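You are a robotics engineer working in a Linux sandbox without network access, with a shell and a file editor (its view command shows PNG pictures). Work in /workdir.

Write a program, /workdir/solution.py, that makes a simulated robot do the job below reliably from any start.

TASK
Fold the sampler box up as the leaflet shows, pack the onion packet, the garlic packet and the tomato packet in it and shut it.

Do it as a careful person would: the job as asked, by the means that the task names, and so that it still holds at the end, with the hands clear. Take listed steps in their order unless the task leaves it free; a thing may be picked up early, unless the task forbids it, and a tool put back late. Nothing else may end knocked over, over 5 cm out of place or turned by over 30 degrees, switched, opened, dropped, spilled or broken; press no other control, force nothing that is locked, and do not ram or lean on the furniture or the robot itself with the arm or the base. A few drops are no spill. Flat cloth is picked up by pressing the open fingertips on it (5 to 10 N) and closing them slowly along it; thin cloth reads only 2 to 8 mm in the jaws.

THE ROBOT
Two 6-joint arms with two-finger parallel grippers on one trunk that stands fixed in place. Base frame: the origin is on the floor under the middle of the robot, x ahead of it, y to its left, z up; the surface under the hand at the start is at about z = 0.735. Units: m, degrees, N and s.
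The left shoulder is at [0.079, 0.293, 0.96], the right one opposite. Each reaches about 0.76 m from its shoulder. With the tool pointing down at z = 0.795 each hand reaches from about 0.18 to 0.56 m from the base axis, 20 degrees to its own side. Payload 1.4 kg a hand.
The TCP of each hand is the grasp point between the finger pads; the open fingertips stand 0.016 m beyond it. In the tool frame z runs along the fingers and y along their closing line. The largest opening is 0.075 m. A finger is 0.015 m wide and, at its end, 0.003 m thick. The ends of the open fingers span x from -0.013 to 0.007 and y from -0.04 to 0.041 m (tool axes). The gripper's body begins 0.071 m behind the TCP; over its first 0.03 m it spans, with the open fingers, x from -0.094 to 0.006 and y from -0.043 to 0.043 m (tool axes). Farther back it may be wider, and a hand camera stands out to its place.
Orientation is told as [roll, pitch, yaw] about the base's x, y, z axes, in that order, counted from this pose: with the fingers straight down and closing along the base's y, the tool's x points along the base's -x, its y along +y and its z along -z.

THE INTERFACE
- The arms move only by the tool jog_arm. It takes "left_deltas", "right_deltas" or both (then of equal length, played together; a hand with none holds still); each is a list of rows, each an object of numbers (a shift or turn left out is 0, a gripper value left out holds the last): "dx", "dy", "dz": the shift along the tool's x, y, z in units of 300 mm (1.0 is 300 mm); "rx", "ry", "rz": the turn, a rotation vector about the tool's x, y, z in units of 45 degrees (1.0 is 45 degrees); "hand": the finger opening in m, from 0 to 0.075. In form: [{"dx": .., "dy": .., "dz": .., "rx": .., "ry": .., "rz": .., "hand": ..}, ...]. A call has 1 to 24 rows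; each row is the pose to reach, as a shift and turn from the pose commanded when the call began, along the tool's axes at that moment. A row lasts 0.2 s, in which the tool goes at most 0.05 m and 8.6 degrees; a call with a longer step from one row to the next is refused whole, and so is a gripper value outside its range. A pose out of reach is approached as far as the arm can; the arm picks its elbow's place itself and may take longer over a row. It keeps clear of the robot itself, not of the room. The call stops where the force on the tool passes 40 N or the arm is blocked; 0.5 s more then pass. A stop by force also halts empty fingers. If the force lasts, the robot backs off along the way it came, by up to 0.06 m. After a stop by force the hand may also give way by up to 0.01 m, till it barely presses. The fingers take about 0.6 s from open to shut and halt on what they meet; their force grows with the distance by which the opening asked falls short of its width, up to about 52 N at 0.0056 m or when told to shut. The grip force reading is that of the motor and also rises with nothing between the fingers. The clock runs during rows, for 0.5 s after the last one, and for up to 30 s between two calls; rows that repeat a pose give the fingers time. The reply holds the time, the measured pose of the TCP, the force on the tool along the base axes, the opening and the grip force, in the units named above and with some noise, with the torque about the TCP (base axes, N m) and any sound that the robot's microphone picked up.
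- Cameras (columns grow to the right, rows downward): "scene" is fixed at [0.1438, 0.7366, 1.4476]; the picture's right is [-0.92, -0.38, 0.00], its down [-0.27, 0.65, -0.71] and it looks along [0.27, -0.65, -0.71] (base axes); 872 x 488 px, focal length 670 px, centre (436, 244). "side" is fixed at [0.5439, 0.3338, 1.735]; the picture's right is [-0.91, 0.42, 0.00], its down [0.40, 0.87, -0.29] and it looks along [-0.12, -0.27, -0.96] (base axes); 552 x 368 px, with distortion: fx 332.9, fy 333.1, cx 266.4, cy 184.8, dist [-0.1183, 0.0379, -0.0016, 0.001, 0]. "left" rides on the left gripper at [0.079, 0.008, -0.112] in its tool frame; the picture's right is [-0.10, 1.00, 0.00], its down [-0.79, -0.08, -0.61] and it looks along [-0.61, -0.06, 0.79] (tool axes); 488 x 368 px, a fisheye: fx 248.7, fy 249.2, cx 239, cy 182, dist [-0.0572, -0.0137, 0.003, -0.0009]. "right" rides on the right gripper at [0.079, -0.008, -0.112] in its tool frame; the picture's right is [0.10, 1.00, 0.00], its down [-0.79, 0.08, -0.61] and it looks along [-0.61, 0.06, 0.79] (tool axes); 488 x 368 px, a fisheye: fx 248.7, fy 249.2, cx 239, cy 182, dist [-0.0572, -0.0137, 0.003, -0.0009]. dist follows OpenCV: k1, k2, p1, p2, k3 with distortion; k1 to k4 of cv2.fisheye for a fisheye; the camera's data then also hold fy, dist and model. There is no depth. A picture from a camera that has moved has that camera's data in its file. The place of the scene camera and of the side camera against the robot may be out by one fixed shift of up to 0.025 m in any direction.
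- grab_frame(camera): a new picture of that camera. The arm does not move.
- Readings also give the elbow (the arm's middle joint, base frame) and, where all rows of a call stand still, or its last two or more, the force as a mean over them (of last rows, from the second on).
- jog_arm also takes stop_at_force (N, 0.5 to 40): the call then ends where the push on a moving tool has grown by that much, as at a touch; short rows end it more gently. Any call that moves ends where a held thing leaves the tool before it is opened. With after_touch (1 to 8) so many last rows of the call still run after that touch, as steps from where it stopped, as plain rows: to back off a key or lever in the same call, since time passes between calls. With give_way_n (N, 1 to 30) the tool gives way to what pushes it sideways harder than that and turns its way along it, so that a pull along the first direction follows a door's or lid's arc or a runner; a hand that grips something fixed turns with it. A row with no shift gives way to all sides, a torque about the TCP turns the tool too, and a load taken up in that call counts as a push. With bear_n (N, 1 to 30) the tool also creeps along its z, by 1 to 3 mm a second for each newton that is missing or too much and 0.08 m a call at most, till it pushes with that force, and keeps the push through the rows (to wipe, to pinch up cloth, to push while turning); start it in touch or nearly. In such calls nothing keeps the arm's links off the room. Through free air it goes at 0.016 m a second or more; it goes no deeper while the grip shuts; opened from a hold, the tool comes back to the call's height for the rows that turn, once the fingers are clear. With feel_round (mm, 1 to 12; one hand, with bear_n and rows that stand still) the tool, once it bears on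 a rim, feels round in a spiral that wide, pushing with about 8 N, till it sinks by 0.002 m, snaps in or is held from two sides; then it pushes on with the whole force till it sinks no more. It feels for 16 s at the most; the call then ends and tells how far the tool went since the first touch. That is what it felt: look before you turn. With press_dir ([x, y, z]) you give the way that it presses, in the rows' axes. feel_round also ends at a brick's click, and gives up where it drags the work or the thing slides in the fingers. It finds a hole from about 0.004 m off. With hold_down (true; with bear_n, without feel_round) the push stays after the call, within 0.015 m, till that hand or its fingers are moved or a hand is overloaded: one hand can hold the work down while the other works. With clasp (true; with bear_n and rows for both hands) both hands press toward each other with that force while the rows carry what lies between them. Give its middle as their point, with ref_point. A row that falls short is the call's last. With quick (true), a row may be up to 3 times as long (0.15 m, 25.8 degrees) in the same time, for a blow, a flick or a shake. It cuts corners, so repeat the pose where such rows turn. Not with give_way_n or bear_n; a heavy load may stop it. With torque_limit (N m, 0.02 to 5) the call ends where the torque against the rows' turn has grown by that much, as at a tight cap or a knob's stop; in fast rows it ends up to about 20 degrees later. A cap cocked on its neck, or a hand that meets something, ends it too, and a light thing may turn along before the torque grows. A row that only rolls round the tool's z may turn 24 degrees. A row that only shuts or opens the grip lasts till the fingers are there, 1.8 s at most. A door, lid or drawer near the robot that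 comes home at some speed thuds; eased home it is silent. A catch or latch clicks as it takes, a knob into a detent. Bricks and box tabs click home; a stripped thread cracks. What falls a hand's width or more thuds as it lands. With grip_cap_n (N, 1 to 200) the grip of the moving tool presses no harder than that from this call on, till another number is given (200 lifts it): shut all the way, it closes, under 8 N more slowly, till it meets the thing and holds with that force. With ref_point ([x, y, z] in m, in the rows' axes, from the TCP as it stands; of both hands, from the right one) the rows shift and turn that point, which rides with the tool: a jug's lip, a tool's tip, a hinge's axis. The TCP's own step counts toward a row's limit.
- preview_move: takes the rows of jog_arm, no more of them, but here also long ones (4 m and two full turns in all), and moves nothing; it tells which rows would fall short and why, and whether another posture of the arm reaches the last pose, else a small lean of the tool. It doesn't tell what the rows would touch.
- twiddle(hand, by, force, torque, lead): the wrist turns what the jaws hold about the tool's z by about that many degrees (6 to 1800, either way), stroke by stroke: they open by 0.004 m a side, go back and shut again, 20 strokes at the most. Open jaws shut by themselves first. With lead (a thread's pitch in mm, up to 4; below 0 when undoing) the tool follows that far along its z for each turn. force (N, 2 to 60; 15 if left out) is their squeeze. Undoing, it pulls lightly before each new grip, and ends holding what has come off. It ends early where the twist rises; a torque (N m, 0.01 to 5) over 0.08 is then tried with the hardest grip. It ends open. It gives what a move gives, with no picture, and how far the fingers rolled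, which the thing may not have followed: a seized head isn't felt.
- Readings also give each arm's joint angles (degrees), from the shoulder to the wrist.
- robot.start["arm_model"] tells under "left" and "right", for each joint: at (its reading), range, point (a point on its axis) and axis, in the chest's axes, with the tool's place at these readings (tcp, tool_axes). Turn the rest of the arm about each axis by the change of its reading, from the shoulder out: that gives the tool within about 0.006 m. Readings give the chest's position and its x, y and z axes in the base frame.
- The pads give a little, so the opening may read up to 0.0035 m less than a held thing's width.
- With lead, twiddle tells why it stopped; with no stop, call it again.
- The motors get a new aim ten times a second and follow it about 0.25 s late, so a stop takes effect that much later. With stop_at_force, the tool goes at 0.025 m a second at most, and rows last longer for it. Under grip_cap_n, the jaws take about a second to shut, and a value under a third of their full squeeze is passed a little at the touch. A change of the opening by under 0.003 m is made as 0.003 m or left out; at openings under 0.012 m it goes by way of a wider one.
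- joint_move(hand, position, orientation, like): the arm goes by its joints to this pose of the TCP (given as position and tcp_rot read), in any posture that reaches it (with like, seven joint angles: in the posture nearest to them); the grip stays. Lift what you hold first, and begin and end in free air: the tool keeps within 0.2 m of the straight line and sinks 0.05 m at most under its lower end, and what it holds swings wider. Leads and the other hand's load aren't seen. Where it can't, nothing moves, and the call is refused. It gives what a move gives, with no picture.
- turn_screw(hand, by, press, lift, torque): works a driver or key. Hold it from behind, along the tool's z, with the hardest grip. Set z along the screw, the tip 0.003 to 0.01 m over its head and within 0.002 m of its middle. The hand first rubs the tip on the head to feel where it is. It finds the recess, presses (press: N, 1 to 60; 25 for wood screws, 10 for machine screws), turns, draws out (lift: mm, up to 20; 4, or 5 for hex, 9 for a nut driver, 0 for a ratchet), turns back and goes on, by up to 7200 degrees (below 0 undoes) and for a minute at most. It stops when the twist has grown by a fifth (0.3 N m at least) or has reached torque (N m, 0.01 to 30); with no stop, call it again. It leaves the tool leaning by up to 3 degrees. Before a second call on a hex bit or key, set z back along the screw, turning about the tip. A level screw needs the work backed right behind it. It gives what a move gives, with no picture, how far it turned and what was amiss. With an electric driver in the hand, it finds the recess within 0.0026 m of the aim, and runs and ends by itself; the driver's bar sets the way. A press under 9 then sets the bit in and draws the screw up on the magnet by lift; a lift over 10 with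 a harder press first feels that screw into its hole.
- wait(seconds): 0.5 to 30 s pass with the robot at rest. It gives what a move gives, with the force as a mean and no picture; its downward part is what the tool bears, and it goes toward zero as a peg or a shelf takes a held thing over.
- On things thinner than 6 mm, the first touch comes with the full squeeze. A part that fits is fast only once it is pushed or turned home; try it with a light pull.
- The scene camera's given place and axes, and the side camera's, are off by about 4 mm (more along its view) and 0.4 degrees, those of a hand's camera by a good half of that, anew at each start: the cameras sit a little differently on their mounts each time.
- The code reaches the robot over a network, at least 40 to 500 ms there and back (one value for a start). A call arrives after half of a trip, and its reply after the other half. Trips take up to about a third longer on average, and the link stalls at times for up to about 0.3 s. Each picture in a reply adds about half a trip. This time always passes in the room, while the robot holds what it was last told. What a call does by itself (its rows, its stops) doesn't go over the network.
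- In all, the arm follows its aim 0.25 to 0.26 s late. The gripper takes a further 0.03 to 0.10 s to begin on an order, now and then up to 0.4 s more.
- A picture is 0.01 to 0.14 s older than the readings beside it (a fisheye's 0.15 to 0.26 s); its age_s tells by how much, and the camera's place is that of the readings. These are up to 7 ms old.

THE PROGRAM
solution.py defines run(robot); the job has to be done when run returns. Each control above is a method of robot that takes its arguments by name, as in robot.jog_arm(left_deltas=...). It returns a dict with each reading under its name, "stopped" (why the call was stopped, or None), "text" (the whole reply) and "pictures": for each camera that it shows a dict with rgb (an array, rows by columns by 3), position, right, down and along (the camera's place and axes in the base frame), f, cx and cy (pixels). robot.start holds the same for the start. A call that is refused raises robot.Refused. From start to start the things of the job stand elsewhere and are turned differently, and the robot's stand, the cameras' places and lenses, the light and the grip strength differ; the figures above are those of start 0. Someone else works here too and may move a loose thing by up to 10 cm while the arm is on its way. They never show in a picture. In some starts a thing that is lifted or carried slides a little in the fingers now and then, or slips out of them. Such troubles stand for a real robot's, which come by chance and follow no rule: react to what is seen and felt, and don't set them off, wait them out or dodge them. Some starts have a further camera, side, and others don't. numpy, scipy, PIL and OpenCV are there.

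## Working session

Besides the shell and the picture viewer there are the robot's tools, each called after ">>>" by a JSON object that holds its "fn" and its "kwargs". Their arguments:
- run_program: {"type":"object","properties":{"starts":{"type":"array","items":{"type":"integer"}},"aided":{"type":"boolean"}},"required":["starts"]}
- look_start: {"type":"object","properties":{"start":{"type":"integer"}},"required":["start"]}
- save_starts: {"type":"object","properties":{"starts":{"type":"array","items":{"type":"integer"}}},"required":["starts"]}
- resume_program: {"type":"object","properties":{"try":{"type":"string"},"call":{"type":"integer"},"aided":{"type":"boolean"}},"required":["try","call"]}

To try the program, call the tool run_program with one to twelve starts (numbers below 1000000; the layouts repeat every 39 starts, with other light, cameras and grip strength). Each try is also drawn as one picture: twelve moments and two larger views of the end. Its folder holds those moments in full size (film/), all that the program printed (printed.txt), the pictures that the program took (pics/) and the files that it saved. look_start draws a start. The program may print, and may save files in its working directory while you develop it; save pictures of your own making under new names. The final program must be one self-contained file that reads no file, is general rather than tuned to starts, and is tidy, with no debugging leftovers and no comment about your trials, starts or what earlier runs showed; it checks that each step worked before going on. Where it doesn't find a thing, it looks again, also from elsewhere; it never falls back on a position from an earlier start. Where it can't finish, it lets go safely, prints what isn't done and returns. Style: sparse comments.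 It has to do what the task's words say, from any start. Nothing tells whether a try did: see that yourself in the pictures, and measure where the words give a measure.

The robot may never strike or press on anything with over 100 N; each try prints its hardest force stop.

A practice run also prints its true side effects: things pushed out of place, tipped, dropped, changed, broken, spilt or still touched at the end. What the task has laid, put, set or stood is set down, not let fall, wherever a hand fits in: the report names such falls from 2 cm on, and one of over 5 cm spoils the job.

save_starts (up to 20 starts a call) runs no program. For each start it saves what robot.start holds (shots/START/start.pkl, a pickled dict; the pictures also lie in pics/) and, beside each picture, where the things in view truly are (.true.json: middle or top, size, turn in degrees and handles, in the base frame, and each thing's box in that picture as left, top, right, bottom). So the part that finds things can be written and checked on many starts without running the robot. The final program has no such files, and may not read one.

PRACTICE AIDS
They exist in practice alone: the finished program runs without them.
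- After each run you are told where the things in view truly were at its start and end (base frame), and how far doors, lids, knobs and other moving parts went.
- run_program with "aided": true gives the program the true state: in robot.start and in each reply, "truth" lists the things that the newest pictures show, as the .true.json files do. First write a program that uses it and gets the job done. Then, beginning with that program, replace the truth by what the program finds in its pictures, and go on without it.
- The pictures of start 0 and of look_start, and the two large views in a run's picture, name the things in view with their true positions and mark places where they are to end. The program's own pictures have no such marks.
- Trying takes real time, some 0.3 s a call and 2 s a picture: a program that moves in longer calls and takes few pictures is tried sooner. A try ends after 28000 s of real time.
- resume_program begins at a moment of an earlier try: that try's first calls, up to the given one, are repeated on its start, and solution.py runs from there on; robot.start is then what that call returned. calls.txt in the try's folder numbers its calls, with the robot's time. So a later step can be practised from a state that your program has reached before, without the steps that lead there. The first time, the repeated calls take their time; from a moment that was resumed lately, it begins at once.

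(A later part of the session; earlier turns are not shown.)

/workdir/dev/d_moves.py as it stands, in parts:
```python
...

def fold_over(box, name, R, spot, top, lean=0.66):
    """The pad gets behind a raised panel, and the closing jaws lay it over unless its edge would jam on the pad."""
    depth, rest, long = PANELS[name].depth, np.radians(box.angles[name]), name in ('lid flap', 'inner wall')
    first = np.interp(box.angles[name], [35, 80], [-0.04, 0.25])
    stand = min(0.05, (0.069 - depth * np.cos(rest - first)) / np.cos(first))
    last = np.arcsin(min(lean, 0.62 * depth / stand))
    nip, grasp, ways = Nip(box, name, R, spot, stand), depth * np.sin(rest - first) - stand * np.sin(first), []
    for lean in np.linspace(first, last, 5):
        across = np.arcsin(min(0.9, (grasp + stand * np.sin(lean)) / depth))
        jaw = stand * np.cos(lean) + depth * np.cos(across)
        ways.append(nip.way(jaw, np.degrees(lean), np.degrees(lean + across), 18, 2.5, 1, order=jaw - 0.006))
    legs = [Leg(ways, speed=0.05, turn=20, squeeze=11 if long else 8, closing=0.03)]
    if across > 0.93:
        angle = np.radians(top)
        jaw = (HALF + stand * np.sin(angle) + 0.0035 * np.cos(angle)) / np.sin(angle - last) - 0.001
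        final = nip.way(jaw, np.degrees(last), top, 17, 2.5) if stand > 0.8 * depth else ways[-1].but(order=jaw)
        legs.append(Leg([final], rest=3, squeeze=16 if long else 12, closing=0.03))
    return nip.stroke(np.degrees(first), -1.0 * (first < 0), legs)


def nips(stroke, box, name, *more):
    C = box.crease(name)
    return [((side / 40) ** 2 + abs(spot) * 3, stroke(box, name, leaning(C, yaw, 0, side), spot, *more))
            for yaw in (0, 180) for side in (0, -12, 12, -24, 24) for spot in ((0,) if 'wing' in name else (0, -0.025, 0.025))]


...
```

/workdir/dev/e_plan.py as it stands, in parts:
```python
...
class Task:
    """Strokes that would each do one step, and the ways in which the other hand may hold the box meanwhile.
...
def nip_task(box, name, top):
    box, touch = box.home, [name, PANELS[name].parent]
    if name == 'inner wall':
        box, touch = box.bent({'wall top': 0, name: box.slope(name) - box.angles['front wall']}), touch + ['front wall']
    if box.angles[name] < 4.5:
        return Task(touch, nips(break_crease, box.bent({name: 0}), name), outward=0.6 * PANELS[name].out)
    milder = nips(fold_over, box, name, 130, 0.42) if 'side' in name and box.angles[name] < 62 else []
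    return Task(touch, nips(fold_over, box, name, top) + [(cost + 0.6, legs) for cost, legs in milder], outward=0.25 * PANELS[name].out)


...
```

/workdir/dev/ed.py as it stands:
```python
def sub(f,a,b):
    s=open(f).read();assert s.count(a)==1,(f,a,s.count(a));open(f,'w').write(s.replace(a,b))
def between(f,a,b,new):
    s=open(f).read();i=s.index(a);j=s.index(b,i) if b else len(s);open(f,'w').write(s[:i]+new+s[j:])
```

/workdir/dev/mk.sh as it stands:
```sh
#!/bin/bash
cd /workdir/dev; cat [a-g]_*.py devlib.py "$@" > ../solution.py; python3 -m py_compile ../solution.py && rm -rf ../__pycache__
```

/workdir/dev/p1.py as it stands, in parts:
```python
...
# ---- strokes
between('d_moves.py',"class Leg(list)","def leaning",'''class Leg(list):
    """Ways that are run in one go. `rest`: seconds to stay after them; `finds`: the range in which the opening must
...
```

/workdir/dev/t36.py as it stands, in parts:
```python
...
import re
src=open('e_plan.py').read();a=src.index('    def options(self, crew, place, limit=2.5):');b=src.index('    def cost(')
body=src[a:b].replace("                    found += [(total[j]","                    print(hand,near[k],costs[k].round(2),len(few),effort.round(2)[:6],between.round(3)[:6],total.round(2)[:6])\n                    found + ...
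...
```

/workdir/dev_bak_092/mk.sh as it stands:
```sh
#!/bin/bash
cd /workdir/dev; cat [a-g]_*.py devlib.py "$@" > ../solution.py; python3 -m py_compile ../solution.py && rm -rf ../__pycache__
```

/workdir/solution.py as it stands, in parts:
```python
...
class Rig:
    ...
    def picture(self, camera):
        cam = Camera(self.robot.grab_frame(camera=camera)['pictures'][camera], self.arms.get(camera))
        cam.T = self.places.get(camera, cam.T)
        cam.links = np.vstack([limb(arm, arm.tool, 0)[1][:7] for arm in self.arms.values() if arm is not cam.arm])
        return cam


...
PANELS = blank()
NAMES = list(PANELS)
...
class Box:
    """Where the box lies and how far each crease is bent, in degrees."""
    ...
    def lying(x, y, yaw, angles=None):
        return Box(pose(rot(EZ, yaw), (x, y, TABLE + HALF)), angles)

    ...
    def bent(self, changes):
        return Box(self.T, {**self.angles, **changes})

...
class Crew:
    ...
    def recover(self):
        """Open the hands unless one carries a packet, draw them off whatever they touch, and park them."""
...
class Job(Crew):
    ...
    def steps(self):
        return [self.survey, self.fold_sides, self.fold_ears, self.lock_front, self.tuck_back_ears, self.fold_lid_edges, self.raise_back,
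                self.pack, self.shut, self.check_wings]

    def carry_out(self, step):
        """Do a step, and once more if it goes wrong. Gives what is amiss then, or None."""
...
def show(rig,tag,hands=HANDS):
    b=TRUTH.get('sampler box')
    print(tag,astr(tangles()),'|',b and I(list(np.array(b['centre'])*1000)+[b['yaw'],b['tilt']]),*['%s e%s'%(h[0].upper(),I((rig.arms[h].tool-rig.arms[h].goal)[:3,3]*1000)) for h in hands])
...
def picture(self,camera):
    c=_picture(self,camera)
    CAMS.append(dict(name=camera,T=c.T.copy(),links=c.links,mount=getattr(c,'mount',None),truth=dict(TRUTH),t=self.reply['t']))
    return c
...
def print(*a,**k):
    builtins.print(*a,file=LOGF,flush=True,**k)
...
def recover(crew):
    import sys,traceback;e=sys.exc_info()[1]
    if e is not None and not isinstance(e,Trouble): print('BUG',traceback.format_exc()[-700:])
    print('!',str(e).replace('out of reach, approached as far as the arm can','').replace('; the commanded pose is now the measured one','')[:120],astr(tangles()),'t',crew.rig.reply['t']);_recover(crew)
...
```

>>> {"fn": "resume_program", "kwargs": {"try": "111_start400031", "call": 511, "aided": true}}

```text
start 400031: the program ran to its end; ended at 1298 s after 455 calls; force stops 0; side effects: none; picture: runs/122_start400031/film.png
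truly, at the start (base frame, m): sampler box middle [0.352, 0.176, 0.736], turned -35.0 degrees; onion packet middle [0.312, -0.074, 0.751], turned -98.0 degrees; sampler box inside top [0.353, 0.177, 0.738], turned -35.0 degrees; garlic packet middle [0.304, -0.162, 0.751], turned -95.0 degrees; tomato packet middle [0.297, -0.249, 0.751], turned -92.0 degrees; sampler box front wall middle [0.298, 0.1, 0.736], turned to -0.0 degrees (shut 90.0, open 0.0); packet tray middle [0.304, -0.162, 0.74], turned 175.0 degrees; sampler box wall top middle [0.283, 0.078, 0.736], turned to -0.0 degrees (shut 90.0, open 0.0); sampler box inner wall middle [0.267, 0.057, 0.736], turned to 0.0 degrees (shut 90.0, open 0.0); sampler box left front ear middle [0.199, 0.168, 0.736], turned to -0.0 degrees (shut 90.0, open 0.0); sampler box left side middle [0.254, 0.245, 0.736], turned to 0.0 degrees (shut 90.0, open 0.0); sampler box right front ear middle [0.395, 0.029, 0.736], turned to -0.0 degrees (shut 90.0, open 0.0); sampler box right side middle [0.45, 0.107, 0.736], turned to 0.0 degrees (shut 90.0, open 0.0); sampler box back wall middle [0.405, 0.252, 0.736], turned to -0.0 degrees (shut 90.0, open 0.0); sampler box left back ear middle [0.307, 0.32, 0.736], turned to 0.0 degrees (shut 90.0, open 0.0); sampler box right back ear middle [0.503, 0.182, 0.736], turned to 0.0 degrees (shut 90.0, open 0.0)
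truly, at the end (base frame, m): sampler box middle [0.344, 0.258, 0.737], turned 176.0 degrees; onion packet middle [0.31, -0.083, 0.751], turned -97.0 degrees; sampler box inside top [0.344, 0.257, 0.738], turned 176.0 degrees; garlic packet middle [0.304, -0.171, 0.751], turned -94.0 degrees; tomato packet middle [0.297, -0.259, 0.751], turned -91.0 degrees; sampler box right back ear middle [0.266, 0.193, 0.763], turned to 80.0 degrees (shut 90.0, open 0.0); sampler box inner wall middle [0.353, 0.398, 0.753], turned to 35.3 degrees (shut 90.0, open 0.0); sampler box right front ear middle [0.276, 0.34, 0.763], turned to 66.4 degrees (shut 90.0, open 0.0); sampler box wall top middle [0.352, 0.378, 0.737], turned to 7.9 degrees (shut 90.0, open 0.0); sampler box right side middle [0.245, 0.265, 0.76], turned to 83.4 degrees (shut 90.0, open 0.0); sampler box front wall middle [0.35, 0.351, 0.737], turned to -0.5 degrees (shut 90.0, open 0.0); sampler box left front ear middle [0.421, 0.332, 0.763], turned to 64.0 degrees (shut 90.0, open 0.0); sampler box back wall middle [0.337, 0.166, 0.736], turned to 0.1 degrees (shut 90.0, open 0.0); sampler box right lid wing middle [0.222, 0.083, 0.737], turned to 0.3 degrees (shut 90.0, open 0.0); sampler box lid middle [0.331, 0.078, 0.736], turned to 0.0 degrees (shut 90.0, open 0.0); sampler box left back ear middle [0.413, 0.177, 0.762], turned to 66.6 degrees (shut 90.0, open 0.0)
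truly, parts that move: sampler box front wall turns from 90 (shut) to 0 (open) degrees: -0 at the start, -3.9 to 0.1 on the way, -0.5 at the end; sampler box wall top turns from 90 (shut) to 0 (open) degrees: -0 at the start, -0 to 43.7 on the way, 7.9 at the end; sampler box inner wall turns from 90 (shut) to 0 (open) degrees: 0 at the start, -0.6 to 92.9 on the way, 35.3 at the end; sampler box left front ear turns from 90 (shut) to 0 (open) degrees: -0 at the start, -0 to 64 on the way, 64 at the end; sampler box left side turns from 90 (shut) to 0 (open) degrees: 0 at the start, 0 to 85.9 on the way, 84.6 at the end; sampler box right front ear turns from 90 (shut) to 0 (open) degrees: -0 at the start, -0 to 67.4 on the way, 66.4 at the end; sampler box right side turns from 90 (shut) to 0 (open) degrees: 0 at the start, 0 to 83.8 on the way, 83.4 at the end; sampler box back wall turns from 90 (shut) to 0 (open) degrees: -0 at the start, -0.3 to 0.2 on the way, 0.1 at the end
```

```bash
cd /workdir/runs/122_start400031; cut -c1-160 log.txt | grep -v "^  =\|75.0/75.0"
```

```text
111_start400031
  seen tomato 47,524,5 true 48,516,5 89 0
> left side left z 7,0,-100 x 0,-100,0 hold None err 6,7,0 t 735.1 cpu 0.4
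  slid True 345,305,-180 -> 346,307,-180
#### {'reach': 0.065} from 18
> inner wall left z -21,4,-98 x 98,1,-21 hold None err 4,12,1 t 761.6 cpu 0.4
   jaw 74.7/75.0 g0 e 3,-1,-3 F -1,2,16 x 0 lag 30 T12
   jaw 45.6/49.3 g9 e 0,1,-6 F -2,-6,16 x 0 lag 58 T40 I17
#### -> 17 creep 0,-13,0
#### {'reach': 0.065, 'lift': 4} from 17
> inner wall left z -21,4,-98 x 98,1,-21 hold None err 4,13,1 t 786.4 cpu 0.4
   jaw 74.7/75.0 g0 e 5,0,-2 F -1,2,16 x 0 lag 31 
   jaw 45.6/49.8 g8 e 3,2,-6 F 1,-6,16 x 0 lag 50 T44 I19
   jaw 74.9/75.0 g0 e -3,-2,0 F -1,1,-4 x 0 lag 10 T18
#### -> 20 creep -2,-10,0
> inner wall left z 0,0,-100 x 100,0,0 hold None err 3,13,0 t 811.4 cpu 0.4
#### {'reach': 0.065, 'lift': 7} from 14
> inner wall left z -21,4,-98 x 98,1,-21 hold None err 4,12,0 t 837.0 cpu 0.4
   jaw 74.7/75.0 g0 e 5,-1,-2 F 1,3,17 x 0 lag 30 
   jaw 44.8/51.4 g0 e 2,1,-7 F 1,-4,14 x 0 lag 43 I6
#### -> 18 creep -1,-12,-1
> inner wall left z 0,0,-100 x 100,0,0 hold None err 4,12,1 t 862.7 cpu 0.4
> left side left z 7,0,-100 x 0,-100,0 hold None err 5,8,1 t 892.9 cpu 0.4
  slid True 345,305,180 -> 348,303,180
#### {'reach': 0.065, 'lift': 4, 'down': 24} from 16
> inner wall left z -21,4,-98 x 98,1,-21 hold None err 5,13,0 t 918.7 cpu 0.4
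   jaw 74.7/75.0 g0 e 4,0,-2 F -2,3,18 x 0 lag 31 
   jaw 48.1/50.6 g7 e 4,0,-8 F -4,-6,20 x 0 lag 73 T40 I26
#### -> 22 creep 0,-5,0
> inner wall left z 0,0,-100 x 100,0,0 hold None err 3,13,0 t 943.3 cpu 0.4
#### {'reach': 0.065, 'lift': 4, 'squeeze': 15, 'down': 24} from 15
> inner wall left z -21,4,-98 x 98,1,-21 hold None err 5,13,1 t 968.6 cpu 0.3
   jaw 74.5/75.0 g0 e 4,0,-2 F -1,3,16 x 0 lag 31 
   jaw 44.6/50.5 g7 e 0,-4,-4 F 1,0,5 x 0 lag 0 T38 I25
! stopped in row 16 (left hand): the held thing left the tool LS85 RS84 LB67 RB80 LF64 RF67 T38 I25 t 977.5
#### -> 22 creep -1,-8,0
> inner wall left z 0,0,-100 x 100,0,0 hold None err 4,13,1 t 999.5 cpu 0.3
#### {'reach': 0.065, 'lift': 4, 'lean': 0.85} from 15
> inner wall left z -21,4,-98 x 98,1,-21 hold None err 5,13,1 t 1024.4 cpu 0.3
   jaw 74.7/75.0 g0 e 5,0,-2 F 1,3,16 x 0 lag 30 
   jaw 40.5/41.4 g7 e 3,1,-6 F 2,-5,18 x 0 lag 56 T30 I48
#### -> 30 creep -1,-10,0
> inner wall left z 0,0,-100 x 100,0,0 hold None err 4,11,1 t 1050.8 cpu 0.3
#### {'reach': 0.065, 'lift': 7, 'lean': 0.85, 'down': 22} from 19
> inner wall left z -21,4,-98 x 98,1,-21 hold None err 5,13,1 t 1075.8 cpu 0.3
   jaw 74.7/75.0 g0 e 4,0,-3 F -2,2,17 x 0 lag 30 
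   jaw 37.2/36.7 g7 e 2,4,-8 F 2,-1,21 x 0 lag 65 T14 I93
#### -> 58 creep 0,1,0
> inner wall left z 0,0,-100 x 100,0,0 hold None err 3,10,0 t 1101.6 cpu 0.3
> left side left z 7,0,-100 x 0,-100,0 hold None err 7,9,0 t 1130.6 cpu 0.3
  slid True 345,305,180 -> 351,304,179
#### {'reach': 0.065, 'lift': 4, 'inward': -3} from 42
> inner wall left z -21,0,-98 x 98,0,-21 hold None err 4,15,0 t 1157.0 cpu 0.3
   jaw 36.3/43.1 g0 e 4,8,-7 F 0,2,19 x 0 lag 39 T29 I85
   jaw 74.5/75.0 g0 e -2,-2,-2 F 0,2,-3 x 0 lag 12 T14 I45
#### -> 58 creep 0,2,0
> inner wall left z 0,0,-100 x 100,0,0 hold None err 2,11,0 t 1181.0 cpu 0.3
#### {'reach': 0.065, 'lift': 4, 'inward': 7} from 45
> inner wall left z -21,-2,-98 x 98,0,-21 hold None err 5,15,0 t 1205.8 cpu 0.3
   jaw 74.7/75.0 g0 e 4,1,-4 F 0,2,15 x 0 lag 31 
   jaw 37.2/44.0 g0 e 2,23,-8 F 6,0,26 x 0 lag 45 T31 I88
   jaw 74.9/75.0 g0 e -1,-3,1 F 0,1,-3 x 0 lag 11 T13 I46
#### -> 59 creep -1,3,0
> inner wall left z 0,0,-100 x 100,0,0 hold None err 3,10,1 t 1230.1 cpu 0.3
#### {'reach': 0.067, 'lift': 4} from 49
> inner wall left z 0,-5,-100 x 100,0,0 hold None err 4,15,0 t 1255.1 cpu 0.3
   jaw 74.9/75.0 g0 e 1,-1,-4 F -3,1,14 x 0 lag 23 
   jaw 40.7/46.7 g0 e -2,7,-8 F 2,-4,17 x 0 lag 44 T27 I81
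   jaw 74.7/75.0 g0 e -2,-1,-1 F 0,1,-4 x 0 lag 11 T13 I46
#### -> 59 creep 0,1,0
> inner wall left z 0,0,-100 x 100,0,0 hold None err 4,10,0 t 1279.7 cpu 0.3
```

```bash
cd /workdir/dev; mkdir -p bak122 && cp [a-g]_*.py bak122/ && python3 - <<'E'
from ed import sub
sub('d_moves.py', '''def fold_over(box, name, R, spot, top, lean=0.66):
    """The pad gets behind a raised panel, and the closing jaws lay it over unless its edge would jam on the pad."""
''', '''def fold_over(box, name, R, spot, top, lean=0.66, low=False):
    """The pad gets behind a raised panel, and the closing jaws lay it over unless its edge would jam on the pad.
    At a stiff panel that is still `low` the pad gets more room, and the standing finger more of the weight."""
    span, down, lift = (0.066, 21, 5) if low else (0.069, 18, 1)
''')
sub('d_moves.py', "stand = min(0.05, (0.069 - depth", "stand = min(0.05, (span - depth")
sub('d_moves.py', "np.degrees(lean + across), 18, 2.5, 1, order=jaw - 0.006))", "np.degrees(lean + across), down, 2.5, lift if ways else 1, order=jaw - 0.006))")
sub('e_plan.py', """    milder = nips(fold_over, box, name, 130, 0.42) if 'side' in name and box.angles[name] < 62 else []
    return Task(touch, nips(fold_over, box, name, top) + [(cost + 0.6, legs) for cost, legs in milder], outward=0.25 * PANELS[name].out)
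""", """    if name == 'inner wall' and box.angles[name] < 25:
        kinds = [(0, top, 0.85, True), (0.3, top, 0.66, True)]
    else:
        kinds = [(0, top)] + [(0.6, 130, 0.42)] * ('side' in name and box.angles[name] < 62)
    strokes = [(cost + more, legs) for more, *how in kinds for cost, legs in nips(fold_over, box, name, *how)]
    return Task(touch, strokes, outward=0.25 * PANELS[name].out)
""")
E
cat > z2.py <<'E'

def main(robot):
    crew=Job(robot)
    chain_=crew.steps()
    for i in range(4):
        VERBOSE[0]=int(i==3)
        amiss=crew.carry_out(chain_[i])
        if amiss: raise amiss
        print('mark',i,'t',crew.rig.reply['t'])
    crew.recover();crew.rig.picture('scene');show(crew.rig,'end',[])
E
./mk.sh z2.py; python3 - <<'E'
import sys;sys.path.insert(0,'/workdir')
import solution as S,numpy as np
b=S.Box.lying(0,0,0,{**dict.fromkeys(S.NAMES[1:],0.),**dict.fromkeys(S.EARS,65.),'left side':80.,'right side':80.})
for a in (5,8,12,16,20,24,26,30):
    t=S.nip_task(b.bent({'wall top':np.float64(a)}),'inner wall',138);print(a,len(t.strokes),np.round(np.sort(t.costs)[:8],2),[len(l) for l in t.strokes[0]],len(t.strokes[-1]))
for a in (30,70):
    t=S.nip_task(b.bent({'left side':np.float64(a)}),'left side',160);print(a,len(t.strokes))
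E
rm -rf /workdir/__pycache__
```

```text
5 24 [0.09 0.09 0.13 0.13 0.29 0.29 0.31 0.31] [1, 2, 5, 3] 4
8 24 [0.09 0.09 0.14 0.14 0.28 0.28 0.3  0.3 ] [1, 2, 5, 3] 4
12 24 [0.1  0.1  0.14 0.14 0.27 0.27 0.3  0.3 ] [1, 2, 5, 3] 4
16 22 [0.1  0.1  0.14 0.14 0.25 0.25 0.3  0.3 ] [1, 2, 5, 3] 4
20 24 [0.11 0.11 0.13 0.13 0.25 0.25 0.29 0.29] [1, 2, 5, 1, 3] 4
24 24 [0.11 0.11 0.14 0.14 0.26 0.26 0.28 0.28] [1, 2, 5, 1, 3] 5
26 14 [0.09 0.09 0.13 0.13 0.23 0.23 0.26 0.26] [1, 2, 5, 1, 3] 5
30 14 [0.09 0.09 0.14 0.14 0.29 0.29 0.29 0.29] [1, 2, 5, 1, 3] 5Traceback (most recent call last):
  File "<stdin>", line 7, in <module>
  File "/workdir/solution.py", line 1498, in nip_task
    kinds = [(0, top)] + [(0.6, 130, 0.42)] * ('side' in name and box.angles[name] < 62)
                         ~~~~~~~~~~~~~~~~~~~^~~~~~~~~~~~~~~~~~~~~~~~~~~~~~~~~~~~~~~~~~~~
TypeError: can't multiply sequence by non-int of type 'numpy.bool'
```

```bash
cd /workdir/dev; python3 - <<'E'
from ed import sub
sub('e_plan.py', """    else:
        kinds = [(0, top)] + [(0.6, 130, 0.42)] * ('side' in name and box.angles[name] < 62)
""", """    else:
        kinds = [(0, top), (0.6, 130, 0.42)] if 'side' in name and box.angles[name] < 62 else [(0, top)]
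""")
sub('d_moves.py', "(0.066, 21, 5) if low else", "(0.066, 21, min(box.angles[name] / 3, 5)) if low else")
E
./mk.sh z2.py; python3 - <<'E'
import sys;sys.path.insert(0,'/workdir')
import solution as S,numpy as np
b=S.Box.lying(0,0,0,{**dict.fromkeys(S.NAMES[1:],0.),**dict.fromkeys(S.EARS,65.),'left side':80.,'right side':80.})
for a in (5,30,70):
    t=S.nip_task(b.bent({'left side':np.float64(a)}),'left side',160);print(a,len(t.strokes))
    t=S.nip_task(b.bent({'wall top':np.float64(a)}),'inner wall',160);print(a,len(t.strokes))
E
rm -rf /workdir/__pycache__ /workdir/dev/log.txt
```

```text
5 46
5 24
30 42
30 14
70 22
70 14
```

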